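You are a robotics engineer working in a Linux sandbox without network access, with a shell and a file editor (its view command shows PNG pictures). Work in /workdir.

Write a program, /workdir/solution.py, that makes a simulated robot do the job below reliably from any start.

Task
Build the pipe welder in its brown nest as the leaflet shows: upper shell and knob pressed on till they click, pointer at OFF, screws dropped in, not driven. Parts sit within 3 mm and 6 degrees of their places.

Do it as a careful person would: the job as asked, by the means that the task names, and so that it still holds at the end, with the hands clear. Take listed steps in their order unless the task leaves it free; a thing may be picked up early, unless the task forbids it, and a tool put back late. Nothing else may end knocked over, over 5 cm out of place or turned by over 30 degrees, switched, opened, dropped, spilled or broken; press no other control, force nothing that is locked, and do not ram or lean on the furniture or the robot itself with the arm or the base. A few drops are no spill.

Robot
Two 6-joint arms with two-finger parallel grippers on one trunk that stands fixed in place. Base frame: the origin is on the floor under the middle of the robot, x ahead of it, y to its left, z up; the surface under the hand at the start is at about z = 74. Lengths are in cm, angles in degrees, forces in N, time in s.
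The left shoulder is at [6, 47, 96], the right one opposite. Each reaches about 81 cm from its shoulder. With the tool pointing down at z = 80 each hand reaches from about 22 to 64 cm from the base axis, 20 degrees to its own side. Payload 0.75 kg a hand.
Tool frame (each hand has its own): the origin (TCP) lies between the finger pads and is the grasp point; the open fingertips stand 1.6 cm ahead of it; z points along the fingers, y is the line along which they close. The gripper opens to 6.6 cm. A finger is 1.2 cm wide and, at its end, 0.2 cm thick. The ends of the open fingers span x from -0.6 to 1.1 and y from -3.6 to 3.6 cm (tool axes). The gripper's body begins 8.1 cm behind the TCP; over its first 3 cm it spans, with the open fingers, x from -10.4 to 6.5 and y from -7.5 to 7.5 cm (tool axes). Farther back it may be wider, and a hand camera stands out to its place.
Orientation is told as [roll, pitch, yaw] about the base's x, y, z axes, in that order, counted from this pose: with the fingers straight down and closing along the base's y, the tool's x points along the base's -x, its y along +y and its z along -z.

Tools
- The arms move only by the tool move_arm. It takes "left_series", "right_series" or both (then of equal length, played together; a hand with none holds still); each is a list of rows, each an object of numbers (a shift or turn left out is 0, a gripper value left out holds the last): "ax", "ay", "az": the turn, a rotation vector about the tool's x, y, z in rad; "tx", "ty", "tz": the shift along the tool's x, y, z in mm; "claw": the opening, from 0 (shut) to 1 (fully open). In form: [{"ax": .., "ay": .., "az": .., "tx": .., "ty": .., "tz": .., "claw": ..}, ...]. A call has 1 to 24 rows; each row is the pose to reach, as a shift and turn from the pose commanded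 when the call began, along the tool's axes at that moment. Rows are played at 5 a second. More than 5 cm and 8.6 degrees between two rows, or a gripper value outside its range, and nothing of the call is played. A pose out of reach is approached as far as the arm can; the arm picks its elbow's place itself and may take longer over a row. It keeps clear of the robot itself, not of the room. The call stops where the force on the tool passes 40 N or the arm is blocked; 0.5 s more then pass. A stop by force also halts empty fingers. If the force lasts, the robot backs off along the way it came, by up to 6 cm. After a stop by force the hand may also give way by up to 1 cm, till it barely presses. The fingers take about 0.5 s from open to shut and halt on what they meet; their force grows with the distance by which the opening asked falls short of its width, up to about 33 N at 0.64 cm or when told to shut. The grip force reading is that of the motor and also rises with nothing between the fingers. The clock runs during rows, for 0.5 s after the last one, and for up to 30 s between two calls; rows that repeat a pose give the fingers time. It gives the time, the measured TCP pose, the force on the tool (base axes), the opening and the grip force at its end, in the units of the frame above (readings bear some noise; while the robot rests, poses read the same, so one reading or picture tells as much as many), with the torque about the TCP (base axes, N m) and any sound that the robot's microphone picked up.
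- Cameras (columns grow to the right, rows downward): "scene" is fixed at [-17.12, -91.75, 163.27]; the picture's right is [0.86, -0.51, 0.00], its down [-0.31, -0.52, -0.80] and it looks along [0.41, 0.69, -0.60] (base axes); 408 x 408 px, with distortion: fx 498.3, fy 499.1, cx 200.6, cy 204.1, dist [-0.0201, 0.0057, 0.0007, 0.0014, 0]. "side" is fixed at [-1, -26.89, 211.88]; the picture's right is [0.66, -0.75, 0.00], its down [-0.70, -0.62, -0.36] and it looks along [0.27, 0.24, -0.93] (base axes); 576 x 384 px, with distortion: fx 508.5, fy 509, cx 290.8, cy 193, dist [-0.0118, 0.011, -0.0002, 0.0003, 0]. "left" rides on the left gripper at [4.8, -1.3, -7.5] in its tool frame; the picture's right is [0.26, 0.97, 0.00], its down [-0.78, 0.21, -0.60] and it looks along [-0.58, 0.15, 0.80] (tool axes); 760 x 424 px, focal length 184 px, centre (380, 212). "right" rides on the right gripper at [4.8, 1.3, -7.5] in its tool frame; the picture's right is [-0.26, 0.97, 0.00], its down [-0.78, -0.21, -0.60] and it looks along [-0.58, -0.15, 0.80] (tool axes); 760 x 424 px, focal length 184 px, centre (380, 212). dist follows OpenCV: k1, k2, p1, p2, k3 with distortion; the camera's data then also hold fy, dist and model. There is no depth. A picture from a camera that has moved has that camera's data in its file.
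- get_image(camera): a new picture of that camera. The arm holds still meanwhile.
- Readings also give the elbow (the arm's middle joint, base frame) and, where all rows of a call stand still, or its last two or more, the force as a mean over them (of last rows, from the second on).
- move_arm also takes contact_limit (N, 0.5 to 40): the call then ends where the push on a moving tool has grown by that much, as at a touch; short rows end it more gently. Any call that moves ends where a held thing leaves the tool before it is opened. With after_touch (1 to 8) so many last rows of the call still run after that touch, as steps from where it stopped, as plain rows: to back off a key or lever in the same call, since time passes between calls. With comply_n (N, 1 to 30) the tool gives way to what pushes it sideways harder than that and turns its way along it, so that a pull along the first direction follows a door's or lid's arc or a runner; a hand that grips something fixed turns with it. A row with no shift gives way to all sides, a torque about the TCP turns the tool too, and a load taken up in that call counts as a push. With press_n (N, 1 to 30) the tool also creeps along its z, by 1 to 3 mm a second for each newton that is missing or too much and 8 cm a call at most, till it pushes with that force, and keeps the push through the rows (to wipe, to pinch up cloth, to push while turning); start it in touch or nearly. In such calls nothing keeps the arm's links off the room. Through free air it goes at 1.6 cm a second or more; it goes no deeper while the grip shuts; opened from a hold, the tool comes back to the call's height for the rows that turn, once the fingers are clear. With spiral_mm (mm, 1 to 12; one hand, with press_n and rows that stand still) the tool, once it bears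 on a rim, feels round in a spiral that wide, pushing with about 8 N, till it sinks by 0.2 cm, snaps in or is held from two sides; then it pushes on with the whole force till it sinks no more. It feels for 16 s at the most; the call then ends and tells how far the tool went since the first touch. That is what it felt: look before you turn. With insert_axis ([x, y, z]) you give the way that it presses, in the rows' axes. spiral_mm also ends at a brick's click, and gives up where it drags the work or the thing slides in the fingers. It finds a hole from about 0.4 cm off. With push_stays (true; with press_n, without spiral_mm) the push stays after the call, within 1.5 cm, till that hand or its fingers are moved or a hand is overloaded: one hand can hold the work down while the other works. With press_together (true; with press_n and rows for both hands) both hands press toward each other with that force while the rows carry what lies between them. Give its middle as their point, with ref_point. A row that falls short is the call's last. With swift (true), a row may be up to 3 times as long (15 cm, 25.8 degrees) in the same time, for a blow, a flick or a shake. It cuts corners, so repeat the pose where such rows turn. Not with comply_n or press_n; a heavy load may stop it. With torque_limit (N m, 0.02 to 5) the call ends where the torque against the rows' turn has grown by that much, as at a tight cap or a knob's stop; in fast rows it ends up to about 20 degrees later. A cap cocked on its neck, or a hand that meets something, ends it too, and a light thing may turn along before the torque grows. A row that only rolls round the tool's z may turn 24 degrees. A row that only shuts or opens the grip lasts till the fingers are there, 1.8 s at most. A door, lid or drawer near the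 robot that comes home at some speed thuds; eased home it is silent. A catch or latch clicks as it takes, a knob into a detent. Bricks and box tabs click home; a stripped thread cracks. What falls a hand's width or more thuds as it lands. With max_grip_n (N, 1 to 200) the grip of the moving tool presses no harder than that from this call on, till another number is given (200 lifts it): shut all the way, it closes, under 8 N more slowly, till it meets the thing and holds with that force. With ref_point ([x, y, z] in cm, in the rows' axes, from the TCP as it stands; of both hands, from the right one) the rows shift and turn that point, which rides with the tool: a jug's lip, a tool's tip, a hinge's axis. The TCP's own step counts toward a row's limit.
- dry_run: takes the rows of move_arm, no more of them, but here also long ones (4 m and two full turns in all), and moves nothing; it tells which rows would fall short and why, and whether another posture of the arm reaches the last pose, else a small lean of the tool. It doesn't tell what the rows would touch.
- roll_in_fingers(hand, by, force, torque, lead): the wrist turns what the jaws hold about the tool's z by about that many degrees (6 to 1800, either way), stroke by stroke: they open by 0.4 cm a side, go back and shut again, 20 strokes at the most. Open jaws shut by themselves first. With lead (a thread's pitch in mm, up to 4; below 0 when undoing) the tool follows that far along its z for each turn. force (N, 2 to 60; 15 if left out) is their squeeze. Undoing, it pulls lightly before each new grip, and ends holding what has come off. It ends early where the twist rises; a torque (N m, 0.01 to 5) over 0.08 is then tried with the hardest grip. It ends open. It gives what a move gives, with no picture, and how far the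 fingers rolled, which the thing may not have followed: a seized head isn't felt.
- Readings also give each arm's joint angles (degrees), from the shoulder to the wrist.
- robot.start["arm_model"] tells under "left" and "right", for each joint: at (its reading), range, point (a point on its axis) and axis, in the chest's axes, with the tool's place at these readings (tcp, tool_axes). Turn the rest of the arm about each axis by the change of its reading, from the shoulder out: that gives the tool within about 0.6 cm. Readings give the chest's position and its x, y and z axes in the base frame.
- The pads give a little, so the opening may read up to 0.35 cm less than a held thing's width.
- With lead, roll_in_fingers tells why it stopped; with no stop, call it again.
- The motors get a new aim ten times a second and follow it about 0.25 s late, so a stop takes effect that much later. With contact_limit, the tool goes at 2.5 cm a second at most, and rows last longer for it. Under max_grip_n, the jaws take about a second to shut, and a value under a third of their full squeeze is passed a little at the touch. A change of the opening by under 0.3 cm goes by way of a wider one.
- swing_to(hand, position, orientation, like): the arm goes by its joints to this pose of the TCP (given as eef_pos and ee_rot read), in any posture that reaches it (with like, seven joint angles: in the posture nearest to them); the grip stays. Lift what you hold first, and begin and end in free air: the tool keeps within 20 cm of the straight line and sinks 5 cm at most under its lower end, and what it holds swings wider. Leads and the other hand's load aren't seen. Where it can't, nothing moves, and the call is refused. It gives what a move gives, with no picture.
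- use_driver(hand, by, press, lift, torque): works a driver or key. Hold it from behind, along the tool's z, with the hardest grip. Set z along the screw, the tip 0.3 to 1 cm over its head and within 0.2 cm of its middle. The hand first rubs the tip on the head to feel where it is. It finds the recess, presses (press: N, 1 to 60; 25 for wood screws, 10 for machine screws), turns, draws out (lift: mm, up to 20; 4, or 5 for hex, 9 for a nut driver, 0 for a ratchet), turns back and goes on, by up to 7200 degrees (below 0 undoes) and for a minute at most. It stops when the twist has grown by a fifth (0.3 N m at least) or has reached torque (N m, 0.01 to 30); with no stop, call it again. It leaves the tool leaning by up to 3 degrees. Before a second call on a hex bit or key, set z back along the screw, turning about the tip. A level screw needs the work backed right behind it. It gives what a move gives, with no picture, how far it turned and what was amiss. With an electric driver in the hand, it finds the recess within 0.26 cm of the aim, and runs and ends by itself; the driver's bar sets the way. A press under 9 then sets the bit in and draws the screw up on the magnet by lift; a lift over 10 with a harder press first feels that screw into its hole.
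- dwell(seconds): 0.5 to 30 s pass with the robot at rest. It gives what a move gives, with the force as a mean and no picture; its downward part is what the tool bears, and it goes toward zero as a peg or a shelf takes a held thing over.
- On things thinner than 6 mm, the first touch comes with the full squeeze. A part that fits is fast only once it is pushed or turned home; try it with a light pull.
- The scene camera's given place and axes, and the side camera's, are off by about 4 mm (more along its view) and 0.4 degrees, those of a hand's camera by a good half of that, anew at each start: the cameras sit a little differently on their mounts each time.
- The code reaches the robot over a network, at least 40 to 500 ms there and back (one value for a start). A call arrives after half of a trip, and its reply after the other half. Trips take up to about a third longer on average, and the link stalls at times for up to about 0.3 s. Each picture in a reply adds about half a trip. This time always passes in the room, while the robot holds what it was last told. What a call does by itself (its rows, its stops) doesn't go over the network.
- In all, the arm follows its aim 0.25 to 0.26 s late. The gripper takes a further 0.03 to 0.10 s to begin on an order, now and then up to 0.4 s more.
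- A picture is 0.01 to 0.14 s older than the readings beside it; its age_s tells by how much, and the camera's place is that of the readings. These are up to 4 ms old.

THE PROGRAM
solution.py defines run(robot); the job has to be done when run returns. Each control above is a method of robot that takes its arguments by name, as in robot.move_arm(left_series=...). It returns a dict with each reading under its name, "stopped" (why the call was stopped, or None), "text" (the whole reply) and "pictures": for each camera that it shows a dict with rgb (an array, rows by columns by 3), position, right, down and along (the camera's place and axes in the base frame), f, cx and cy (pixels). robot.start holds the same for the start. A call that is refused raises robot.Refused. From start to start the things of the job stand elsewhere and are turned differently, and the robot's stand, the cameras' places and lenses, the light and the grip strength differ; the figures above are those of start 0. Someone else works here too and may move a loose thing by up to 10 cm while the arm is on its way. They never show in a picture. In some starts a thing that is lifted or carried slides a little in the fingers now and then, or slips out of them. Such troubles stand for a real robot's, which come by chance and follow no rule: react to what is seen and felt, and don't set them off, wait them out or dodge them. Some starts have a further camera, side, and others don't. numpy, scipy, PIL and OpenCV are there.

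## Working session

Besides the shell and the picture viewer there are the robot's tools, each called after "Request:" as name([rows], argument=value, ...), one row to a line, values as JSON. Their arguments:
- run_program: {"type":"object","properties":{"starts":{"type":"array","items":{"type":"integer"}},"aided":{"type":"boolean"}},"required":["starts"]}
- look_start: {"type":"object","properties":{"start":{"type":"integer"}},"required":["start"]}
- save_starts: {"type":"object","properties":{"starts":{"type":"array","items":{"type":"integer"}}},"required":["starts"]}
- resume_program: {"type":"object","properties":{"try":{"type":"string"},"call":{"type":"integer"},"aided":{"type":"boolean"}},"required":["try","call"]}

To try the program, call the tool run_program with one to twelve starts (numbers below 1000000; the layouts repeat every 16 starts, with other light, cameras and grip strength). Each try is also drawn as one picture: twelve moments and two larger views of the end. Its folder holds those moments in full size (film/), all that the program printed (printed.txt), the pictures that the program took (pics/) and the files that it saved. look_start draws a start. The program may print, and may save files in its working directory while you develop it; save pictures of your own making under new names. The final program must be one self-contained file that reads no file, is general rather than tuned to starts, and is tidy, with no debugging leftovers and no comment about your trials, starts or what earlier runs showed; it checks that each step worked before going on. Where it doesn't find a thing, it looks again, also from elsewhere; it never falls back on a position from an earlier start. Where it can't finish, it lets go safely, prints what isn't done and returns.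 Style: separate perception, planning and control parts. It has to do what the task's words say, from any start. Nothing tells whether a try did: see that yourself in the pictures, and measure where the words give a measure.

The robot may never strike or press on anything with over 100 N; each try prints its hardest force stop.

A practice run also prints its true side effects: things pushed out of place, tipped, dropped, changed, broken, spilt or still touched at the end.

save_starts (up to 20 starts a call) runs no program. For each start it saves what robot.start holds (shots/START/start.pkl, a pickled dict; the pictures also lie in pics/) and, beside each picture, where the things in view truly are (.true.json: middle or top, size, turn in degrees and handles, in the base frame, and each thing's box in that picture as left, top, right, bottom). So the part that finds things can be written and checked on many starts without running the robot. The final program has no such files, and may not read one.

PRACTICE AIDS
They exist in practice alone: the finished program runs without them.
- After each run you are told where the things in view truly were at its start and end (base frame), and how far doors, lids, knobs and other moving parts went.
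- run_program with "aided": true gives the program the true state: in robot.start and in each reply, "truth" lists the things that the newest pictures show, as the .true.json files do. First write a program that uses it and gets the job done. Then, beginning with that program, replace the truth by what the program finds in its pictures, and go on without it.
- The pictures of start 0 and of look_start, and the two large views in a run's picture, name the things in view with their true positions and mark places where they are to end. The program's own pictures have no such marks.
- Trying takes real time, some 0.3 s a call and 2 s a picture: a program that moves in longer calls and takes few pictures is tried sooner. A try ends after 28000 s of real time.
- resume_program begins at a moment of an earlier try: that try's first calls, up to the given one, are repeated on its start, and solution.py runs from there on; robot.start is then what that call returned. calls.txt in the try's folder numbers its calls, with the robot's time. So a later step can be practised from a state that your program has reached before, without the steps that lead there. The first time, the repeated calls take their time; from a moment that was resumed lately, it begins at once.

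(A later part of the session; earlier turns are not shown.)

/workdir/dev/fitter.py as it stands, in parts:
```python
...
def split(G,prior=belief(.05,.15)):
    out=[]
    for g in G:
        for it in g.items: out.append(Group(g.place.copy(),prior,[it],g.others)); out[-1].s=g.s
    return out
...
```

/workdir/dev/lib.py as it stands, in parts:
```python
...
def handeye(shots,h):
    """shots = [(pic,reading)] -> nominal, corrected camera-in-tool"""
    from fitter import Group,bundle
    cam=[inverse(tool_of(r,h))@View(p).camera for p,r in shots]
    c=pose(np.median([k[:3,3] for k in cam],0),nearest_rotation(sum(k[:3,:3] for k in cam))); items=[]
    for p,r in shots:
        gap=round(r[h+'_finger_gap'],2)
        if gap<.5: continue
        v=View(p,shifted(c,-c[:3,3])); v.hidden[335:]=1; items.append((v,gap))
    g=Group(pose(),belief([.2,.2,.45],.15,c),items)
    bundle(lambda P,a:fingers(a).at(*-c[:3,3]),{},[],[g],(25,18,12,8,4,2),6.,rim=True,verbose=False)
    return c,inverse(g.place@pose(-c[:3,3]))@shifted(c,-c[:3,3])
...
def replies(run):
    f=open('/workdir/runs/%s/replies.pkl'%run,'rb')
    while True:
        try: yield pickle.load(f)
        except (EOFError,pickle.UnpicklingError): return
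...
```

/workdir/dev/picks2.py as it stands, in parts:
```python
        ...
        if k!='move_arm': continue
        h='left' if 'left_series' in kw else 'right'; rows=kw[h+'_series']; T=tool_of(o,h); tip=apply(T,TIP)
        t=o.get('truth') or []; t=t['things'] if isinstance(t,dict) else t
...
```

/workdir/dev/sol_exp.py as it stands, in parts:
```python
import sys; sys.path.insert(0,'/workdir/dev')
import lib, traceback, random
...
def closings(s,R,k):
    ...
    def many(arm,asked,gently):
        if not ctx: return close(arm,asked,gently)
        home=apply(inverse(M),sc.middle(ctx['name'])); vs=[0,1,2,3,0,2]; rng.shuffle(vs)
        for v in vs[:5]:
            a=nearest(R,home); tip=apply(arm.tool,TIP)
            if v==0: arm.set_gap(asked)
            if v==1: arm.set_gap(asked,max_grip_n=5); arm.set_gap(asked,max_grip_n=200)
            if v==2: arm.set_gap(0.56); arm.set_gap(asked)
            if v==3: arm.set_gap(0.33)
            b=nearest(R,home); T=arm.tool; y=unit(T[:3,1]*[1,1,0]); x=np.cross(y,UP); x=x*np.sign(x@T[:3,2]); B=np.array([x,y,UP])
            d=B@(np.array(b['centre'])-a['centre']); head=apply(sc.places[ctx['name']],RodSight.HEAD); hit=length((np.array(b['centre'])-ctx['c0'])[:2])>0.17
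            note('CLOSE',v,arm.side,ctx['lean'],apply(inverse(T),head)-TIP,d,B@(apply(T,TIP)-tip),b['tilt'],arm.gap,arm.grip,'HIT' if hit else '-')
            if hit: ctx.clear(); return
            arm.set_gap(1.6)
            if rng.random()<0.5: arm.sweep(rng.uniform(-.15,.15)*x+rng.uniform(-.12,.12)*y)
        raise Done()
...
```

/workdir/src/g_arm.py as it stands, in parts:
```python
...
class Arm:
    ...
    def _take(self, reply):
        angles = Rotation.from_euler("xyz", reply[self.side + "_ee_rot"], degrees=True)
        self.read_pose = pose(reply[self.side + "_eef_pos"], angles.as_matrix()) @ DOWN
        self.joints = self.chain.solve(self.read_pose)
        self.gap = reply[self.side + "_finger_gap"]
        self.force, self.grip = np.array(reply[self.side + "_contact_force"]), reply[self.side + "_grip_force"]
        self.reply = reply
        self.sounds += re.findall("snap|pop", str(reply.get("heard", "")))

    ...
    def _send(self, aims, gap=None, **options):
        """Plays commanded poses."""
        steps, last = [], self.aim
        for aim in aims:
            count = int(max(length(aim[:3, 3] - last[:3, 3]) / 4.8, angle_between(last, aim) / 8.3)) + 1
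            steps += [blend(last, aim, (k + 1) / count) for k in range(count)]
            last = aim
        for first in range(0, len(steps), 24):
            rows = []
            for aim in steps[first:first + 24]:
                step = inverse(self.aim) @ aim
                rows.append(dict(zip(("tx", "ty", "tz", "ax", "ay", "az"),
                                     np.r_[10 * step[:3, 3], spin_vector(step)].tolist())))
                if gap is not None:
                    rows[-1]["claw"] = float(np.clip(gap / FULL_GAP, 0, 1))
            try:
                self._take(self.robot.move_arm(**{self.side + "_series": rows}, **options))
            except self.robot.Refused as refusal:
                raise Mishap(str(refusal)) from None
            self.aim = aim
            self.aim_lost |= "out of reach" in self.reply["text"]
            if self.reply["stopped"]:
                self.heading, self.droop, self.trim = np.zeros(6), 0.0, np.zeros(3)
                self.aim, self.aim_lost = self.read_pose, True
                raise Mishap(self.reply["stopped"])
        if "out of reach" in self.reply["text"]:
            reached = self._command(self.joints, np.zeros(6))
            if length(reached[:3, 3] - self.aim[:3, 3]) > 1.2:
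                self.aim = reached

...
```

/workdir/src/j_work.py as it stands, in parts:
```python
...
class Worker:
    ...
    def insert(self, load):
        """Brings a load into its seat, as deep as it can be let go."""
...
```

```bash
cd /workdir; for s in 68 70 72 74 76 78; do echo "=== $s"; grep -n -E "HIT|jammed|WEDGE|UNWEDGED|MISHAP|grip | out |upright|litter" runs/033_start$s/log.txt | cut -c1-190 | head -40; done; grep -n "screw" src/b_shapes.py src/da_station.py src/d_scene.py; grep -n -i "rack" src/*.py
```

```text
=== 68
109:585 c361 CLOSE 2 right 24 [0.03 -0.03 -0.78] [0.14 0.00 0.10] [0.10 0.09 0.04] 2 0.42 25.80 HIT 
110:585 c361 grip screw 4 0.42 25.80 1.70 
111:590 c365 jammed [-0.10 0.05 -0.80] [7.90 6.90 -7.30] 
113:593 c368 MISHAP stopped in row 1 (right hand): the held thing left the tool; the commanded pose is now the measured one 
116:605 c374 upright [0.41 0.69 0.66] [3.50 13.52 1.76] 0.00 
117:605 c374 WEDGE [0.18 0.30 0.24] 1 [0.00 0.00 0.00] 
122:619 c382 grip screw 4 0.17 0.00 -0.50 
123:619 c382 MISHAP the fingers missed the screw 4 
126:631 c388 upright [0.22 0.07 0.00] [1.12 13.12 3.06] 0.00 
127:631 c388 litter 0.30 [5.91 13.70 1.90] 87.14 
128:631 c388 UNWEDGED False 
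=== 70
12:55 c31 CLOSE 0 left 32 [-0.15 0.11 -0.57] [0.25 -0.14 0.10] [-0.07 -0.04 0.01] 0 0.43 33.70 HIT 
13:55 c31 grip screw 1 0.43 33.70 1.30 
14:58 c34 jammed [-0.20 0.08 -1.08] [4.30 -6.00 -9.40] 
16:61 c38 MISHAP stopped in row 1 (left hand): the held thing left the tool; the commanded pose is now the measured one 
19:72 c44 upright [0.37 0.77 0.65] [-7.00 13.52 1.76] 0.00 
20:72 c44 WEDGE [0.18 -0.20 0.14] 1 [0.00 0.00 0.00] 
25:88 c55 grip screw 1 0.43 14.00 0.70 
26:90 c58 out [0.03 0.02 1.31] [3.90 -3.70 -4.00] 0.45 14.10 
27:92 c59 UNWEDGED True 
=== 72
76:277 c228 CLOSE 0 right 32 [-0.16 0.07 -0.64] [-0.24 0.15 0.10] [0.13 -0.05 0.03] 8 0.46 32.40 HIT 
77:277 c228 grip screw 5 0.46 32.40 0.40 
78:280 c232 jammed [-0.08 -0.13 -0.71] [3.10 3.70 -9.10] 
79:282 c234 jammed [-0.06 -0.16 -0.45] [9.90 4.10 -16.30] 
80:283 c236 MISHAP the screw 5 slipped out 
82:284 c237 MISHAP stopped in row 1 (right hand): the held thing left the tool; the commanded pose is now the measured one 
85:295 c243 upright [0.06 0.08 0.01] [7.00 13.52 1.76] 0.00 
86:295 c243 litter 0.39 [9.07 13.70 0.62] 87.14 
87:295 c243 UNWEDGED False 
=== 74
14:68 c36 CLOSE 0 left 32 [-0.22 -0.13 -0.49] [-0.35 0.07 0.10] [0.06 0.22 0.06] 3 0.43 33.60 HIT 
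15:68 c36 grip screw 2 0.43 33.60 0.30 
16:70 c38 jammed [-0.12 0.10 -1.07] [6.30 -4.30 -7.40] 
18:76 c44 MISHAP stopped in row 1 (left hand): the held thing left the tool; the commanded pose is now the measured one 
21:87 c50 upright [0.38 0.23 0.67] [-4.00 13.32 2.21] 0.00 
22:87 c50 WEDGE [-0.22 0.40 0.34] 6 [-0.20 0.50 0.45] 
27:104 c60 grip screw 2 0.46 13.90 -0.60 
28:105 c61 jammed [-0.08 0.09 -1.23] [6.60 -3.20 -7.70] 
30:109 c65 MISHAP stopped in row 1 (left hand): the held thing left the tool; the commanded pose is now the measured one 
33:120 c71 upright [0.32 0.78 0.58] [-3.50 13.52 1.76] 0.00 
34:120 c71 WEDGE [-0.02 -0.00 -0.06] 0 [0.00 0.00 0.00] 
39:137 c82 grip screw 2 0.43 33.10 -0.10 
40:142 c86 out [-0.09 0.16 1.30] [-0.30 -0.10 -4.00] 0.46 10.80 
41:144 c87 UNWEDGED True 
65:265 c162 CLOSE 2 right 32 [-0.08 -0.10 -0.64] [-0.28 0.00 0.20] [0.07 0.08 -0.00] 4 0.49 14.80 HIT 
66:265 c162 grip screw 4 0.49 14.80 4.20 
67:268 c165 jammed [-0.05 -0.08 -0.96] [-6.10 -3.90 -7.70] 
69:275 c171 MISHAP stopped in row 1 (right hand): the held thing left the tool; the commanded pose is now the measured one 
72:286 c177 upright [0.40 0.83 0.69] [3.50 13.52 1.76] 0.00 
73:286 c177 WEDGE [-0.02 -0.00 -0.06] 4 [0.00 0.00 0.00] 
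78:301 c186 grip screw 4 0.43 12.00 0.10 
79:305 c189 out [-0.13 -0.06 1.42] [5.00 4.50 -3.10] 0.46 12.10 
80:307 c190 UNWEDGED True 
90:340 c215 CLOSE 1 right 32 [-0.39 0.08 -0.54] [-0.28 -0.14 0.10] [-0.21 -0.19 -0.13] 1 0.49 11.40 HIT 
91:340 c215 grip screw 5 0.49 11.40 -0.30 
92:343 c217 jammed [-0.11 -0.10 -1.20] [9.30 6.40 -7.60] 
93:349 c223 jammed [-0.15 -0.06 -0.81] [7.30 6.90 -13.40] 
95:359 c232 MISHAP stopped in row 1 (right hand): the held thing left the tool; the commanded pose is now the measured one 
97:359 c233 MISHAP stopped in row 1 (right hand): the held thing left the tool; the commanded pose is now the measured one 
100:371 c239 upright [0.26 0.77 0.59] [7.00 13.52 1.76] 0.00 
101:371 c239 WEDGE [-0.02 -0.00 -0.06] 0 [0.00 0.00 0.00] 
106:391 c252 grip screw 5 0.49 14.50 1.40 
107:395 c256 out [-0.01 -0.07 1.27] [5.30 4.00 -2.70] 0.49 14.20 
108:397 c257 UNWEDGED True 
=== 76
20:90 c52 CLOSE 0 right 16 [-0.41 -0.05 -0.38] [0.22 -0.01 0.10] [0.00 0.11 0.03] 1 0.38 25.50 HIT 
21:90 c52 grip screw 3 0.38 25.50 -0.10 
22:92 c53 jammed [-0.01 -0.00 -1.25] [7.30 5.60 -9.40] 
24:97 c58 MISHAP stopped in row 1 (right hand): the held thing left the tool; the commanded pose is now the measured one 
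27:109 c64 upright [0.30 0.09 -0.01] [-2.38 13.38 3.06] 0.00 
28:109 c64 litter 0.37 [-2.43 13.15 1.90] 87.14 
29:109 c64 UNWEDGED False 
67:274 c173 MISHAP stopped in row 1 (right hand): the held thing left the tool; the commanded pose is now the measured one 
75:307 c196 CLOSE 2 right 32 [0.12 0.40 -0.43] [-0.21 -0.21 0.20] [0.08 -0.34 0.06] 12 0.35 6.50 HIT 
76:307 c196 grip screw 1 0.35 6.50 0.00 
77:309 c197 jammed [-0.05 -0.14 -1.13] [9.10 7.80 -8.80] 
78:314 c201 jammed [-0.04 -0.11 -1.04] [14.10 11.70 -12.80] 
79:320 c207 jammed [-0.08 -0.22 -0.84] [14.90 10.30 -22.60] 
80:328 c215 jammed [-0.11 0.04 -0.55] [5.40 5.00 -27.40] 
81:329 c216 MISHAP the screw 1 doesn't come out 
84:342 c222 upright [0.48 0.17 0.55] [-6.50 13.32 2.21] 0.00 
85:342 c222 litter 0.42 [-7.18 13.74 1.90] 87.14 
86:342 c222 UNWEDGED False 
=== 78
12:56 c29 CLOSE 1 right 16 [-0.03 0.05 -0.71] [-0.21 -0.07 0.20] [0.01 -0.06 0.09] 3 0.45 30.60 HIT 
13:56 c29 grip screw 4 0.45 30.60 -0.40 
14:59 c32 jammed [-0.17 -0.18 -1.05] [-0.10 0.30 -9.60] 
15:65 c38 MISHAP the screw 4 slipped out 
17:66 c39 MISHAP stopped in row 1 (right hand): the held thing left the tool; the commanded pose is now the measured one 
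20:76 c45 upright [0.34 0.73 0.70] [3.50 13.52 1.76] 0.00 
21:76 c45 WEDGE [-0.12 -0.30 0.34] 8 [0.00 0.00 0.00] 
26:94 c56 grip screw 4 0.45 15.70 1.40 
27:96 c58 jammed [-0.08 -0.12 -1.02] [5.30 3.60 -7.10] 
29:101 c63 MISHAP stopped in row 1 (right hand): the held thing left the tool; the commanded pose is now the measured one 
32:112 c69 upright [0.28 0.76 0.53] [3.50 13.52 1.76] 0.00 
33:112 c69 WEDGE [-0.02 -0.00 -0.06] 3 [0.00 0.00 0.00] 
38:127 c78 grip screw 4 0.45 13.20 0.70 
39:131 c82 out [0.04 0.08 1.49] [5.90 4.90 -3.80] 0.45 13.70 
40:133 c83 UNWEDGED True 
70:266 c173 CLOSE 2 left 32 [-0.46 0.21 -0.59] [0.28 -0.00 0.20] [-0.10 -0.13 -0.14] 16 0.21 5.70 HIT 
71:266 c173 grip screw 3 0.21 5.70 0.80 
72:266 c173 MISHAP the fingers missed the screw 3 
75:278 c179 upright [-0.09 0.03 -0.07] [0.00 13.52 1.76] 0.00 
76:278 c179 litter 0.26 [2.26 13.43 1.90] 87.14 
77:278 c179 UNWEDGED False 
src/b_shapes.py:37:def plate(bounds, colour, screw_colour):
src/b_shapes.py:41:    heads = [decal(circle(x, y, 0.4, 10), top + 0.05, screw_colour)
src/b_shapes.py:183:    "screw": lathe([(0.15, 0), (0.15, 2.5), (0.275, 2.5), (0.275, 2.62), (0.17, 2.72)], STEEL, 10),
src/b_shapes.py:211:        self.big, self.screw, self.stem = self.radius > 4, shape == "screw", shape.endswith("indicator")
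src/b_shapes.py:269:KINDS.update({"screw %d" % (number + 1): Kind("screw", hole + (1.86,), 1.95, ROUND, [((0, 0, 2.56), 0, 0.55)],
src/b_shapes.py:31:RACK = (-10.5, 10.5, 11.7, 15.32, 0.4)
src/b_shapes.py:47:    """The fixed plates. Their frame lies on the bench under the nest: x along it, y toward the rack."""
src/b_shapes.py:50:    return join([plate(NEST, BROWN, STEEL), plate(RACK, BROWN, STEEL), plate(REST, BROWN, STEEL),
src/b_shapes.py:61:    (NEST, BROWN), (RACK, BROWN), (REST, BROWN), (TRAY, (217, 220, 218)))])
src/da_station.py:20:                                & (local[..., 1] < y1 + rim) for x0, x1, y0, y1, _ in (NEST, RACK, REST)], 0)
src/j_work.py:163:        """Lifts the screw out of its hole in the rack without canting it. Where it jams, it is gripped harder."""
```

```bash
cd /workdir; sed -n 26,64p src/b_shapes.py; sed -n 190,272p src/b_shapes.py; python /tmp/cl.py 2>&1 | tail -30
```

```text
BENCH_Z = 74.0
BENCH_NEAR_EDGE = 17.3
BENCH_EDGE = -19.0
NEST = (-17.5, 17.5, -7.5, 7.5, 1.0)
RACK = (-10.5, 10.5, 11.7, 15.32, 0.4)
TRAY = (21.0, 40.0, 0.5, 17.52, 0.6)
REST = (-40.0, -21.0, 0.5, 7.52, 0.6)
PINS = [(3.41, 5.97), (9.81, 4.95), (11.01, 0.51), (5.98, -3.2), (0.76, -3.2), (3.5, -5.92)]


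def plate(bounds, colour, screw_colour):
    x0, x1, y0, y1, top = bounds
    edge = rectangle(x0, x1, y0, y1)
    layers = [(0.14, 0), (0.042, 0.042), (0, 0.14), (0, top - 0.14), (0.042, top - 0.042), (0.14, top)]
    heads = [decal(circle(x, y, 0.4, 10), top + 0.05, screw_colour)
             for x in (x0 + 0.8, x1 - 0.8) for y in (y0 + 0.8, y1 - 0.8)]
    return join([loft([(inset(edge, depth), z) for depth, z in layers], colour)] + heads)


def station_shape():
    """The fixed plates. Their frame lies on the bench under the nest: x along it, y toward the rack."""
    pin = lathe([(0.4, 1.0), (0.4, 1.78), (0.23, 2.11)], GREY, 10)
    holder = lathe([(0.6, 0.6), (0.6, 1.5)], (205, 205, 202), 12)
    return join([plate(NEST, BROWN, STEEL), plate(RACK, BROWN, STEEL), plate(REST, BROWN, STEEL),
                 plate(TRAY, (217, 220, 218), (130, 130, 130)),
                 decal(rectangle(-4.52, -0.98, 0.79, 4.83), 1.07, WHITE),
                 block(-12.5, -10.5, 1.61, 4.0, 1.0, 2.05, WHITE), block(-36.7, -34.7, 2.8, 5.2, 0.6, 1.63, WHITE),
                 block(-8.25, 8.25, 12.82, 14.23, 0.4, 1.68, BROWN),
                 block(34.75, 35.25, 12.44, 15.96, 0.6, 1.36, (170, 170, 170))]
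                + [pin.at(x, y) for x, y in PINS] + [holder.at(x, 3.5) for x in (23.6, 28.2)])


STATION = station_shape()
PLATES = join([block(*bounds[:4], 0, bounds[4], colour) for bounds, colour in (
    (NEST, BROWN), (RACK, BROWN), (REST, BROWN), (TRAY, (217, 220, 218)))])
BENCH_TOP = join([decal(rectangle(x0, x1, -19.8, 50), -0.01, colour) for x0, x1, colour in (
    (-70, 43, BENCH), (43, 43.8, (60, 50, 40)), (43.8, 50, (179, 159, 124)))])
LEAFLET_SLOPE = 63.5
    seat: its place in the lower shell's frame. entry: the height over the seat at which it begins to go in.
    turns: how many turns about its axis look alike. grips: the fingertips' middle, the direction in which
    they close (a yaw) and the width between them. spare: grips that serve only to set it down elsewhere.
    bite: where a grip's point lies from the fingertips, in the tool's axes. flips: whether both its ends are alike.
    home: its stand in the station's frame, if it has one. nose: the point that has to find the way in.
    slant: how far a part without a chamfer is tipped, so that one edge goes in first.
    drop: how far over its seat it may be let go. buttons: the points at which it is pressed till it clicks.
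    crown: the point at which it is pressed if it sticks on the way down. weight: what the hand feels of it, in N.
    sure: the height over the seat at which it is surely in.
    """

    def __init__(self, shape, seat, entry, turns, grips, spare=(), home=None, nose=(0, 0, 0), slant=0.0, drop=0.0,
                 buttons=(), crown=None, bite=(0, 0, 0), flips=False, weight=0.0, sure=None):
        self.shape, self.seat, self.entry, self.turns = SHAPES[shape], flat_pose(*seat), entry, turns
        self.grips, self.spare, self.slant, self.drop, self.buttons = grips, list(spare), slant, drop, buttons
        self.crown, self.bite, self.flips, self.weight = crown, np.array(bite, float), flips, weight
        self.home, self.nose = None if home is None else flat_pose(*home), np.array(nose, float)
        self.low, self.high = self.shape.corners().min(0), self.shape.corners().max(0)
        self.middle = (self.low + self.high) / 2
        self.radius = length(self.high - self.low) / 2
        self.footprint = 0.6 * np.sort(self.high - self.low)[1:].prod()
        self.big, self.screw, self.stem = self.radius > 4, shape == "screw", shape.endswith("indicator")
        self.sure, self.stands = sure or entry - 0.35, home is None
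        self.skin = self.shape.skin(0.5 if self.big else 0.2)
        self.colours = self.shape.main_colours()

    def alike(self, flipped=False):
        """The turns after which the part looks the same; if flipped, also those that swap its ends."""
        turns = [turn("z", 360 * k / self.turns) for k in range(self.turns)]
        flip = pose(self.middle) @ turn("x", 180) @ pose(-self.middle)
        return turns + [flip @ other for other in turns if flipped and self.flips]

    def offset(self, place, other):
        """How a pose of the part lies from another: sideways, upward, and turned."""
        shift = apply(place, self.middle) - apply(other, self.middle)
        return length(shift[:2]), shift[2], min(angle_between(place @ alike, other) for alike in self.alike(True))

    def sides(self):
        """The ways in which the part can lie, upright first, each with how many turns then look alike."""
        if self.big:
            return [(pose(), 1)]
        yaws = {1: (0, 90, 180, 270), 2: (0, 90)}.get(self.turns, (0,))
        return ([(pose(), self.turns)] + [(turn("x", 90) @ turn("z", yaw), 1) for yaw in yaws]
                + [(turn("x", 180), self.turns)] * (not self.flips))


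ROUND = 24
SHELL_IN_NEST = flat_pose(8.245, 0.0, 1.04)
STEM_GRIP = [((0, 0, 1.95), 0, 0.42)]
KINDS = {
    "lower shell": Kind("lower shell", (0, 0, 0), 0.9, 1,
                        [((-0.2, 2.74, 1.0), 90, 3.55), ((-4.86, -1.6, 1.0), 0, 4.37)]),
    "red indicator": Kind("red indicator", (-3.92, 2.15, 0), 0.79, ROUND, STEM_GRIP, home=(28.2, 3.5, 0.8), drop=0.2),
    "green indicator": Kind("green indicator", (-3.92, 3.48, 0), 0.79, ROUND, STEM_GRIP, home=(23.6, 3.5, 0.8), drop=0.2),
    "lamp keeper": Kind("lamp keeper", (-3.92, 2.815, 0.83, 3), 2.0, 2, [((0, 0, 0.45), 0, 1.2)],
                        [((0, 0, 0.5), 90, 2.6)], drop=0.4),
    "mica shield": Kind("mica shield", (-5.98, 2.81, FLOOR), 1.12, 2, [((0, 0, 1.9), 0, 0.19)],
                        [((0, 0, 1.6), 90, 3.16)], home=(34.95, 14.2, 0.6), slant=2.5, drop=0.1, flips=True),
    "dial thermostat": Kind("dial thermostat", (-4.955, -2.275, FLOOR), 0.76, 1, [((0, -0.5, 0.95), 0, 1.9)],
                            [((0, -0.49, 2.6), yaw, 0.6) for yaw in range(0, 180, 30)], slant=2.5),
    "shaft bush": Kind("shaft bush", (-4.955, -2.765, 1.8), 2.65, ROUND, [((0, 0, 0.45), 0, 1.4)], drop=1.2,
                       flips=True),
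    "terminal block": Kind("terminal block", (-0.64, 2.7, FLOOR), 0.65, 2,
                           [((0, 0, 1.05), 0, 1.58), ((0, 0, 1.5), 90, 2.18)], slant=3, crown=(0, 0, 1.98)),
    "blue capacitor": Kind("blue capacitor", (1.2, 2.7, FLOOR), 0.67, 2,
                           [((0, 0, 1.3), 90, 1.76), ((0, 0, 1.45), 0, 0.76)], slant=4, flips=True,
                           crown=(0, 0, 1.96)),
    "rocker switch": Kind("rocker switch", (3.42, 4.22, 1.2, 90), 0.66, 1,
                          [((-0.5, 0, 0.8), 90, 1.88), ((-0.15, 0, 0.8), 0, 1.82)], crown=(0.1, 0, 1.29)),
    "mains inlet": Kind("mains inlet", (6.5, 2.485, 1.2), 0.66, 1,
                        [((0.01, 0, 0.6), 0, 1.48), ((-0.36, 0, 0.8), 90, 1.88)], crown=(0.2, 0, 1.29)),
    "heater unit": Kind("heater unit", (-15.07, 2.78, 0.03), 1.26, 1, [((2.6, 0, 1.7), 90, 5.38)], nose=(8.4, 0, 0.6),
                        crown=(5.7, 0, 3.48), weight=2.0, sure=0.24),
    "upper shell": Kind("upper shell", (0, 0, 1.89), 0.8, 1,
                        [((-0.3, 2.74, 0.45), 90, 3.55), ((-4.86, -1.6, 0.45), 0, 4.37)], nose=(-2.5, 0.5, 0), drop=0.05,
                        buttons=[(-3.3, 1.8, 1.91), (0.5, 3.2, 1.91), (-4.9, -1.0, 1.91), (-5.2, 3.0, 1.91)]),
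    "pointer knob": Kind("pointer knob", (-4.955, -2.775, 3.85), 0.65, 1, [((0, 0, 1.1), 90, 0.56)]
                         + [((0, 0, 0.35), yaw, 2.6) for yaw in (0, 45, 90, 135)], buttons=[(0, 0, 1.6)]),
}
KINDS.update({"screw %d" % (number + 1): Kind("screw", hole + (1.86,), 1.95, ROUND, [((0, 0, 2.56), 0, 0.55)],
                                              [((0, 0, 1.1), 0, 0.3), ((0, 0, 0.5), 0, 0.3)],
                                              home=(3.5 * (number - 2), 13.52, 0.4), drop=0.7, bite=(-0.25, 0, -0.55))
              for number, hole in enumerate(SCREW_HOLES)})
z
   -1.05 2 hits 0 lift 0.00 tilt 3.0 gap 0.45 grip 14.2 lift>=.2: 0
   -0.8999999999999999 47 hits 0 lift 0.07 tilt 3.1 gap 0.44 grip 16.8 lift>=.2: 3
   -0.75 127 hits 2 lift 0.07 tilt 2.2 gap 0.46 grip 16.8 lift>=.2: 3
   -0.6 159 hits 5 lift 0.06 tilt 2.5 gap 0.45 grip 17.4 lift>=.2: 5
   -0.44999999999999996 180 hits 3 lift 0.06 tilt 2.5 gap 0.45 grip 16.3 lift>=.2: 6
   -0.3 30 hits 0 lift 0.05 tilt 2.9 gap 0.46 grip 14.4 lift>=.2: 0
   -0.15 4 hits 0 lift 0.00 tilt 1.2 gap 0.46 grip 10.0 lift>=.2: 0
y
   0.0 245 hits 3 lift 0.06 tilt 1.9 gap 0.45 grip 16.4 lift>=.2: 5
   0.1 262 hits 5 lift 0.06 tilt 2.8 gap 0.45 grip 16.5 lift>=.2: 9
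   0.2 38 hits 1 lift 0.06 tilt 4.1 gap 0.44 grip 18.9 lift>=.2: 2
   0.30000000000000004 3 hits 0 lift 0.10 tilt 2.0 gap 0.43 grip 19.6 lift>=.2: 0
   0.4 1 hits 1 lift 0.20 tilt 12.0 gap 0.35 grip 6.5 lift>=.2: 1
k
   1 116 hits 5 lift 0.07 tilt 2.3 gap 0.45 grip 17.6 lift>=.2: 8
   2 110 hits 1 lift 0.06 tilt 2.1 gap 0.46 grip 17.2 lift>=.2: 4
   3 109 hits 2 lift 0.06 tilt 2.3 gap 0.45 grip 16.1 lift>=.2: 1
   4 107 hits 0 lift 0.06 tilt 2.7 gap 0.45 grip 15.4 lift>=.2: 2
   5 107 hits 2 lift 0.05 tilt 3.0 gap 0.45 grip 16.6 lift>=.2: 2
68 361 2 right 24 [ 0.03 -0.03 -0.78] [0.14 0.   0.1 ] [0.1  0.09 0.04] 2.0 0.42 25.8 True 2 13
70 31 0 left 32 [-0.15  0.11 -0.57] [ 0.25 -0.14  0.1 ] [-0.07 -0.04  0.01] 0.0 0.43 33.7 True 1 1
72 228 0 right 32 [-0.16  0.07 -0.64] [-0.24  0.15  0.1 ] [ 0.13 -0.05  0.03] 8.0 0.46 32.4 True 1 9
74 36 0 left 32 [-0.22 -0.13 -0.49] [-0.35  0.07  0.1 ] [0.06 0.22 0.06] 3.0 0.43 33.6 True 3 1
74 162 2 right 32 [-0.08 -0.1  -0.64] [-0.28  0.    0.2 ] [ 0.07  0.08 -0.  ] 4.0 0.49 14.8 True 3 6
74 215 1 right 32 [-0.39  0.08 -0.54] [-0.28 -0.14  0.1 ] [-0.21 -0.19 -0.13] 1.0 0.49 11.4 True 5 8
76 52 0 right 16 [-0.41 -0.05 -0.38] [ 0.22 -0.01  0.1 ] [0.   0.11 0.03] 1.0 0.38 25.5 True 1 2
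76 196 2 right 32 [ 0.12  0.4  -0.43] [-0.21 -0.21  0.2 ] [ 0.08 -0.34  0.06] 12.0 0.35 6.5 True 5 8
78 29 1 right 16 [-0.03  0.05 -0.71] [-0.21 -0.07  0.2 ] [ 0.01 -0.06  0.09] 3.0 0.45 30.6 True 1 1
78 173 2 left 32 [-0.46  0.21 -0.59] [ 0.28 -0.    0.2 ] [-0.1  -0.13 -0.14] 16.0 0.21 5.7 True 1 7
```

```bash
cd /workdir; python /tmp/wd.py 70,29,58 74,160,172 74,213,233 78,27,40 78,54,64 2>&1 | cut -c1-150
```

```text
== 033_start70 left tool x [-0.26 -0.79]
29  tip [0. 0. 0.] scr [0. 0. 0.] 0 F [0. 1. 1.] gap 1.6 0 
30  tip [ 0.02 -0.03 -0.02] scr [0. 0. 0.] 0 F [-1. -1.  0.] gap 1.6 0 
31 claw0.08 tip [ 0.04 -0.11 -0.01] scr [0.2 0.2 0.1] 0 F [-3. -3.  1.] gap 0.43 34 
32  tip [ 0.03 -0.18  0.06] scr [0.2 0.2 0.1] 0 F [ 7.  5. -6.] gap 0.42 33 
33  tip [ 0.   -0.19  0.11] scr [0.2 0.2 0.1] 0 F [ 5.  3. -6.] gap 0.43 33 
34  tip [-0.05 -0.29  0.2 ] scr [0.2 0.2 0.1] 0 F [ 6.  4. -9.] gap 0.42 33 
35 claw0.00 tip [-0.06 -0.33  0.33] scr [0.2 0.2 0.2] 1 F [ 2.  2. -7.] gap 0.43 33 
36  tip [-0.   -0.23  0.5 ] scr [0.2 0.2 0.2] 1 F [-1. -2. -7.] gap 0.42 34 
37  tip [ 0.01 -0.17  0.81] scr [0.2 0.2 0.2] 1 F [-2. -4. -4.] gap 0.35 33 
38  tip [0.2  0.22 1.62] scr [0.2 0.2 0.2] 1 F [ 1.  2. -0.] gap 0.0 26 STOP
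39  tip [0.5  0.56 6.26] scr [0.2 0.2 0.2] 1 F [ 1. -0. -4.] gap 0.0 26 
41 claw6.60 tip [-3.55 -0.34  3.77] scr [0.2 0.2 0.2] 1 F [1. 0. 3.] gap 6.58 0 
43 claw6.60 tip [-0.87 -2.86  3.71] scr [0.2 0.2 0.2] 1 F [1. 2. 2.] gap 6.58 0 
45 claw2.50 tip [-0.4  -0.05  1.81] scr [0.2 0.2 0.2] 1 F [ 1. -0.  2.] gap 2.48 0 
47 claw1.60 tip [-0.38  0.15  0.48] scr [0.2 0.2 0.2] 1 F [-5. -6.  3.] gap 1.58 0 
48 claw1.60 tip [-0.25  0.15  0.5 ] scr [0.2 0.2 0.2] 1 F [-3. -2.  2.] gap 1.58 0 
49 claw1.60 tip [-0.46  0.01  0.24] scr [0.2 0.2 0.2] 1 F [-4. -4.  2.] gap 1.58 0 
50  tip [-0.42  0.   -0.04] scr [0.2 0.2 0.2] 1 F [-6. -6.  2.] gap 1.58 0 
51  tip [-0.28  0.24  0.07] scr [0.2 0.2 0.2] 1 F [-2. -2.  1.] gap 1.58 0 
52  tip [-0.37  0.12 -0.07] scr [0.2 0.2 0.2] 1 F [-1. -0.  0.] gap 1.58 0 
53  tip [-0.36  0.01 -0.09] scr [0.2 0.2 0.2] 1 F [-0. -1.  2.] gap 1.58 0 
54  tip [-0.49  0.04 -0.13] scr [0.2 0.2 0.2] 1 F [-2. -1.  1.] gap 1.58 0 
55 claw0.20 tip [-0.46  0.04 -0.12] scr [0.  0.  0.3] 3 F [-2. -2.  1.] gap 0.43 14 
56  tip [-0.48  0.09  0.25] scr [0.  0.1 0.6] 3 F [ 4.  5. -5.] gap 0.45 14 
57  tip [-0.5   0.03  0.69] scr [0.  0.  1.1] 3 F [ 1.  1. -4.] gap 0.45 14 
58  tip [-0.46  0.07  1.12] scr [0.  0.1 1.5] 3 F [ 4.  4. -4.] gap 0.45 14 
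== 033_start74 right tool x [ 0.54 -0.65]
160  tip [0. 0. 0.] scr [0. 0. 0.] 0 F [ 6. -6.  0.] gap 1.58 0 
161 claw0.56 tip [-0.11  0.02  0.04] scr [0.  0.  0.1] 3 F [-2.  2.  1.] gap 0.56 2 
162 claw0.20 tip [-0.1  -0.01  0.  ] scr [ 0.2 -0.2  0.2] 4 F [ 1. -4.  4.] gap 0.49 15 
163  tip [ 0.04 -0.13  0.11] scr [ 0.1 -0.2  0.2] 1 F [ 4. -4. -4.] gap 0.49 14 
164  tip [ 0.   -0.09  0.18] scr [ 0.1 -0.2  0.2] 1 F [-1. -1. -6.] gap 0.46 14 
165  tip [-0.03 -0.07  0.35] scr [ 0.1 -0.2  0.2] 1 F [ 4. -6. -8.] gap 0.46 14 
166 claw0.00 tip [-0.12  0.04  0.55] scr [ 0.1 -0.2  0.3] 0 F [-1.  2. -6.] gap 0.43 33 
167  tip [-0.15  0.07  0.68] scr [ 0.1 -0.2  0.3] 0 F [-8. 12. -8.] gap 0.46 32 
168  tip [-0.09  0.05  0.84] scr [ 0.2 -0.2  0.4] 1 F [-8. 10. -8.] gap 0.43 33 
169  tip [-0.01 -0.05  1.01] scr [ 0.2 -0.2  0.4] 0 F [-13.  14.  -8.] gap 0.43 32 
170  tip [ 0.15 -0.13  1.16] scr [ 0.2 -0.2  0.5] 3 F [ 1.  1. -7.] gap 0.4 32 
171  tip [-0.61  0.22  2.76] scr [0. 0. 0.] 4 F [ 1. -1. -1.] gap 0.0 26 STOP
172  tip [-0.88  0.57  6.36] scr [0. 0. 0.] 4 F [-1.  2. -4.] gap 0.0 26 
== 033_start74 right tool x [ 0.54 -0.66]
213  tip [0. 0. 0.] scr [0. 0. 0.] 0 F [-4.  4. -2.] gap 1.58 0 
214 claw0.20 tip [ 0.14 -0.15 -0.13] scr [0.  0.  0.1] 3 F [-1.  1.  0.] gap 0.49 7 
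215 claw0.20 tip [ 0.28 -0.02 -0.13] scr [ 0.3 -0.1  0.1] 1 F [-0.  0. -0.] gap 0.49 11 
216  tip [ 0.42 -0.16 -0.06] scr [ 0.3 -0.1  0.1] 2 F [-1.  2. -6.] gap 0.49 16 
217  tip [ 0.38 -0.14 -0.02] scr [ 0.2 -0.1  0.1] 2 F [-6.  9. -8.] gap 0.49 16 
218 claw0.00 tip [ 0.36 -0.14  0.06] scr [ 0.2 -0.1  0.2] 1 F [-3.  3. -7.] gap 0.43 33 
219  tip [ 0.35 -0.14  0.12] scr [ 0.2 -0.1  0.2] 0 F [-3.  5. -7.] gap 0.43 33 
220  tip [ 0.31 -0.08  0.19] scr [ 0.2 -0.1  0.2] 2 F [-9. 14. -8.] gap 0.43 33 
221  tip [ 0.33 -0.09  0.24] scr [ 0.2 -0.1  0.3] 1 F [ -7.  11. -10.] gap 0.43 33 
222  tip [ 0.42 -0.23  0.27] scr [ 0.2 -0.1  0.3] 0 F [ -3.   5. -10.] gap 0.43 33 
223  tip [ 0.34 -0.17  0.37] scr [ 0.2 -0.1  0.4] 3 F [ -7.   7. -13.] gap 0.43 33 
224 claw0.00 tip [ 0.3  -0.11  0.44] scr [ 0.2 -0.1  0.4] 2 F [ -2.   1. -10.] gap 0.43 33 
225  tip [ 0.31 -0.1   0.49] scr [ 0.2 -0.1  0.5] 2 F [ -5.   5. -12.] gap 0.43 33 
226  tip [ 0.34 -0.16  0.61] scr [ 0.2 -0.1  0.5] 2 F [ -3.   6. -12.] gap 0.43 33 
227  tip [ 0.2  -0.05  0.7 ] scr [ 0.2 -0.1  0.5] 5 F [-10.  13. -12.] gap 0.43 33 
228  tip [ 0.26 -0.1   0.73] scr [ 0.2 -0.1  0.6] 3 F [ -8.  11. -13.] gap 0.43 33 
229  tip [ 0.32 -0.15  0.83] scr [ 0.2 -0.1  0.6] 3 F [ -9.  10. -14.] gap 0.43 33 
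230  tip [ 0.29 -0.12  0.94] scr [ 0.2 -0.1  0.6] 2 F [-12.  14. -14.] gap 0.43 33 
231  tip [ 0.28 -0.09  1.04] scr [ 0.2 -0.1  0.7] 2 F [-10.  13. -16.] gap 0.43 34 
232  tip [-0.08  0.86  5.37] scr [0.1 0.  0.7] 7 F [-2.  2.  2.] gap 0.0 26 STOP
233  tip [-0.1   0.87  5.37] scr [0. 0. 0.] 0 F [-2.  3.  1.] gap 0.0 26 STOP
== 033_start78 right tool x [ 0.58 -0.75]
27  tip [0. 0. 0.] scr [0. 0. 0.] 0 F [-2.  3. -2.] gap 1.61 0 
28 claw0.08 tip [0.03 0.04 0.05] scr [ 0.2 -0.1  0.1] 4 F [-2.  3.  1.] gap 0.53 7 
29 claw0.08 tip [0.03 0.05 0.09] scr [ 0.2 -0.1  0.2] 3 F [ 2. -3. -0.] gap 0.45 31 
30  tip [0.09 0.01 0.16] scr [ 0.2 -0.1  0.2] 3 F [-7.  9. -6.] gap 0.45 30 
31  tip [ 0.1  -0.06  0.22] scr [ 0.2 -0.1  0.2] 3 F [-3.  4. -7.] gap 0.42 30 
32  tip [ 0.2  -0.15  0.33] scr [ 0.2 -0.1  0.2] 2 F [ -0.  -0. -10.] gap 0.42 30 
33 claw0.00 tip [ 0.2  -0.17  0.43] scr [ 0.2 -0.1  0.2] 3 F [-2.  1. -7.] gap 0.42 30 
34  tip [ 0.07 -0.11  0.54] scr [ 0.2 -0.1  0.3] 5 F [ 1. -2. -8.] gap 0.45 30 
35  tip [-0.02 -0.06  0.66] scr [ 0.2 -0.1  0.3] 6 F [ 2. -1. -8.] gap 0.45 29 
36  tip [-0.12  0.1   0.82] scr [ 0.2 -0.1  0.3] 6 F [ -5.   7. -10.] gap 0.45 30 
37  tip [-0.03  0.01  0.92] scr [ 0.2 -0.1  0.3] 5 F [ -6.   6. -10.] gap 0.45 30 
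38  tip [-0.04 -0.01  1.73] scr [ 0.2 -0.1  0.4] 7 F [-0. -0. -4.] gap 0.0 23 
39  tip [-0.26  0.19  2.64] scr [ 0.2 -0.1  0.4] 7 F [-2.  1.  0.] gap 0.0 23 STOP
40  tip [-0.57  0.65  6.5 ] scr [ 0.3 -0.1  0.4] 8 F [-2.  2. -3.] gap 0.0 23 
== 033_start78 right tool x [ 0.58 -0.75]
54  tip [0. 0. 0.] scr [ 0.3 -0.1  0.4] 8 F [-1.  2.  2.] gap 1.61 0 
55  tip [ 0.1  -0.05  0.04] scr [ 0.3 -0.1  0.4] 8 F [-0. -1.  0.] gap 1.61 0 
56 claw0.20 tip [ 0.06 -0.02  0.06] scr [ 0.3 -0.1  0.4] 8 F [-0.  1.  1.] gap 0.45 16 
57  tip [ 0.22 -0.13  0.17] scr [ 0.3 -0.1  0.5] 6 F [-0.  2. -5.] gap 0.45 15 
58  tip [ 0.16 -0.12  0.34] scr [ 0.2 -0.1  0.5] 4 F [-4.  5. -7.] gap 0.49 16 
59 claw0.00 tip [ 0.1  -0.06  0.45] scr [ 0.2 -0.1  0.5] 3 F [-3.  4. -5.] gap 0.45 30 
60  tip [ 0.15 -0.08  0.65] scr [ 0.2 -0.1  0.6] 2 F [ 2. -2. -7.] gap 0.45 30 
61  tip [ 0.12 -0.03  0.81] scr [ 0.2 -0.1  0.6] 2 F [-5.  4. -7.] gap 0.42 30 
62  tip [0.12 0.02 1.29] scr [ 0.2 -0.1  0.6] 1 F [ 8. -5.  9.] gap 0.24 25 
63  tip [-0.17  0.11  2.01] scr [0. 0. 0.] 3 F [-3.  2.  0.] gap 0.0 24 STOP
64  tip [-0.42  0.5   6.02] scr [0. 0. 0.] 3 F [ 0.  1. -4.] gap 0.0 24 
```

```bash
cd /workdir; cat > /tmp/cl2.py <<'E'
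import sys; sys.path.insert(0,'/workdir/dev')
from lib import *
import collections,glob
D=collections.defaultdict(list)
for run in sorted(glob.glob('/workdir/runs/03[23]_start*')):
    run=run.split('/')[-1]; last={}
    for k,kw,o in replies(run):
        if o is None or k!='move_arm': continue
        h='left' if 'left_series' in kw else 'right'; rows=kw[h+'_series']; c=rows[-1].get('claw'); g=o[h+'_finger_gap']
        if c is not None and len(rows)==1 and last.get(h,0)>0.52 and c*6.6<0.4 and 0.3<g<0.55:
            D[(round(c*6.6*20)/20,kw.get('max_grip_n'),last[h]>1)].append((o[h+'_grip_force'],g,o['clock']-last['t']))
        last[h]=g; last['t']=o['clock']
for k in sorted(D,key=str):
    a=np.array(D[k]); print(k,len(a),'grip pct',np.percentile(a[:,0],[0,10,50,90,97,100]).round(0),'n>22',(a[:,0]>22).sum(),'gap',np.percentile(a[:,1],[10,50,90]).round(2),'dt',np.percentile(a[:,2],[10,50,90]).round(2))
E
python /tmp/cl2.py; python /tmp/cl.py | head -32
```

```text
(0.0, None, True) 22 grip pct [25. 31. 33. 33. 33. 34.] n>22 22 gap [0.31 0.38 0.49] dt [1.  1.1 1.2]
(0.1, 200, False) 1 grip pct [31. 31. 31. 31. 31. 31.] n>22 1 gap [0.45 0.45 0.45] dt [0.9 0.9 0.9]
(0.1, 5, True) 17 grip pct [6. 6. 6. 8. 9. 9.] n>22 0 gap [0.45 0.48 0.49] dt [1.9  2.2  2.34]
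(0.1, None, False) 37 grip pct [26. 26. 26. 33. 33. 33.] n>22 37 gap [0.41 0.42 0.42] dt [0.9 1.2 1.3]
(0.1, None, True) 45 grip pct [22. 26. 26. 33. 34. 34.] n>22 44 gap [0.41 0.42 0.44] dt [0.9 1.2 1.3]
(0.15, None, False) 1 grip pct [23. 23. 23. 23. 23. 23.] n>22 1 gap [0.37 0.37 0.37] dt [0.8 0.8 0.8]
(0.15, None, True) 22 grip pct [ 7. 10. 12. 23. 28. 33.] n>22 6 gap [0.41 0.46 0.51] dt [0.91 1.3  1.69]
(0.2, 200, False) 16 grip pct [11. 14. 15. 18. 18. 19.] n>22 0 gap [0.48 0.49 0.49] dt [0.8 1.5 1.6]
(0.2, 5, True) 67 grip pct [ 4.  6.  7. 30. 33. 33.] n>22 8 gap [0.43 0.48 0.53] dt [1.5 2.  2.3]
(0.2, None, False) 134 grip pct [ 6. 11. 14. 17. 29. 34.] n>22 6 gap [0.44 0.45 0.49] dt [1.4  1.6  1.87]
(0.2, None, True) 248 grip pct [ 8. 11. 14. 31. 33. 34.] n>22 44 gap [0.42 0.45 0.49] dt [1.1 1.6 1.9]
(0.35, None, True) 88 grip pct [ 0.  5.  7.  9. 10. 33.] n>22 2 gap [0.45 0.49 0.53] dt [1.  1.4 2. ]
variant
   0 193 hits 4 lift 0.06 tilt 2.4 gap 0.44 grip 20.0 lift>=.2: 3
   1 84 hits 2 lift 0.07 tilt 2.3 gap 0.45 grip 17.1 lift>=.2: 4
   2 185 hits 4 lift 0.06 tilt 2.7 gap 0.45 grip 17.2 lift>=.2: 8
   3 87 hits 0 lift 0.05 tilt 2.4 gap 0.48 grip 7.3 lift>=.2: 2
lean
   16 87 hits 2 lift 0.06 tilt 2.3 gap 0.45 grip 15.8 lift>=.2: 2
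   24 157 hits 1 lift 0.06 tilt 2.5 gap 0.45 grip 16.3 lift>=.2: 4
   32 305 hits 7 lift 0.07 tilt 2.5 gap 0.45 grip 17.0 lift>=.2: 11
x
   -0.75 3 hits 0 lift 0.07 tilt 3.3 gap 0.36 grip 16.1 lift>=.2: 0
   -0.6 6 hits 0 lift 0.05 tilt 3.0 gap 0.45 grip 18.5 lift>=.2: 0
   -0.44999999999999996 40 hits 3 lift 0.08 tilt 3.1 gap 0.45 grip 17.9 lift>=.2: 3
   -0.3 137 hits 0 lift 0.06 tilt 2.3 gap 0.45 grip 18.1 lift>=.2: 3
   -0.15 173 hits 4 lift 0.06 tilt 2.3 gap 0.45 grip 16.1 lift>=.2: 4
   0.0 114 hits 2 lift 0.06 tilt 2.3 gap 0.45 grip 16.7 lift>=.2: 6
   0.15 58 hits 1 lift 0.06 tilt 2.8 gap 0.45 grip 13.6 lift>=.2: 1
   0.3 14 hits 0 lift 0.06 tilt 3.7 gap 0.45 grip 16.7 lift>=.2: 0
   0.44999999999999996 4 hits 0 lift 0.03 tilt 3.8 gap 0.45 grip 13.8 lift>=.2: 0
z
   -1.05 2 hits 0 lift 0.00 tilt 3.0 gap 0.45 grip 14.2 lift>=.2: 0
   -0.8999999999999999 47 hits 0 lift 0.07 tilt 3.1 gap 0.44 grip 16.8 lift>=.2: 3
   -0.75 127 hits 2 lift 0.07 tilt 2.2 gap 0.46 grip 16.8 lift>=.2: 3
   -0.6 159 hits 5 lift 0.06 tilt 2.5 gap 0.45 grip 17.4 lift>=.2: 5
   -0.44999999999999996 180 hits 3 lift 0.06 tilt 2.5 gap 0.45 grip 16.3 lift>=.2: 6
   -0.3 30 hits 0 lift 0.05 tilt 2.9 gap 0.46 grip 14.4 lift>=.2: 0
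   -0.15 4 hits 0 lift 0.00 tilt 1.2 gap 0.46 grip 10.0 lift>=.2: 0
y
   0.0 245 hits 3 lift 0.06 tilt 1.9 gap 0.45 grip 16.4 lift>=.2: 5
   0.1 262 hits 5 lift 0.06 tilt 2.8 gap 0.45 grip 16.5 lift>=.2: 9
   0.2 38 hits 1 lift 0.06 tilt 4.1 gap 0.44 grip 18.9 lift>=.2: 2
   0.30000000000000004 3 hits 0 lift 0.10 tilt 2.0 gap 0.43 grip 19.6 lift>=.2: 0
```

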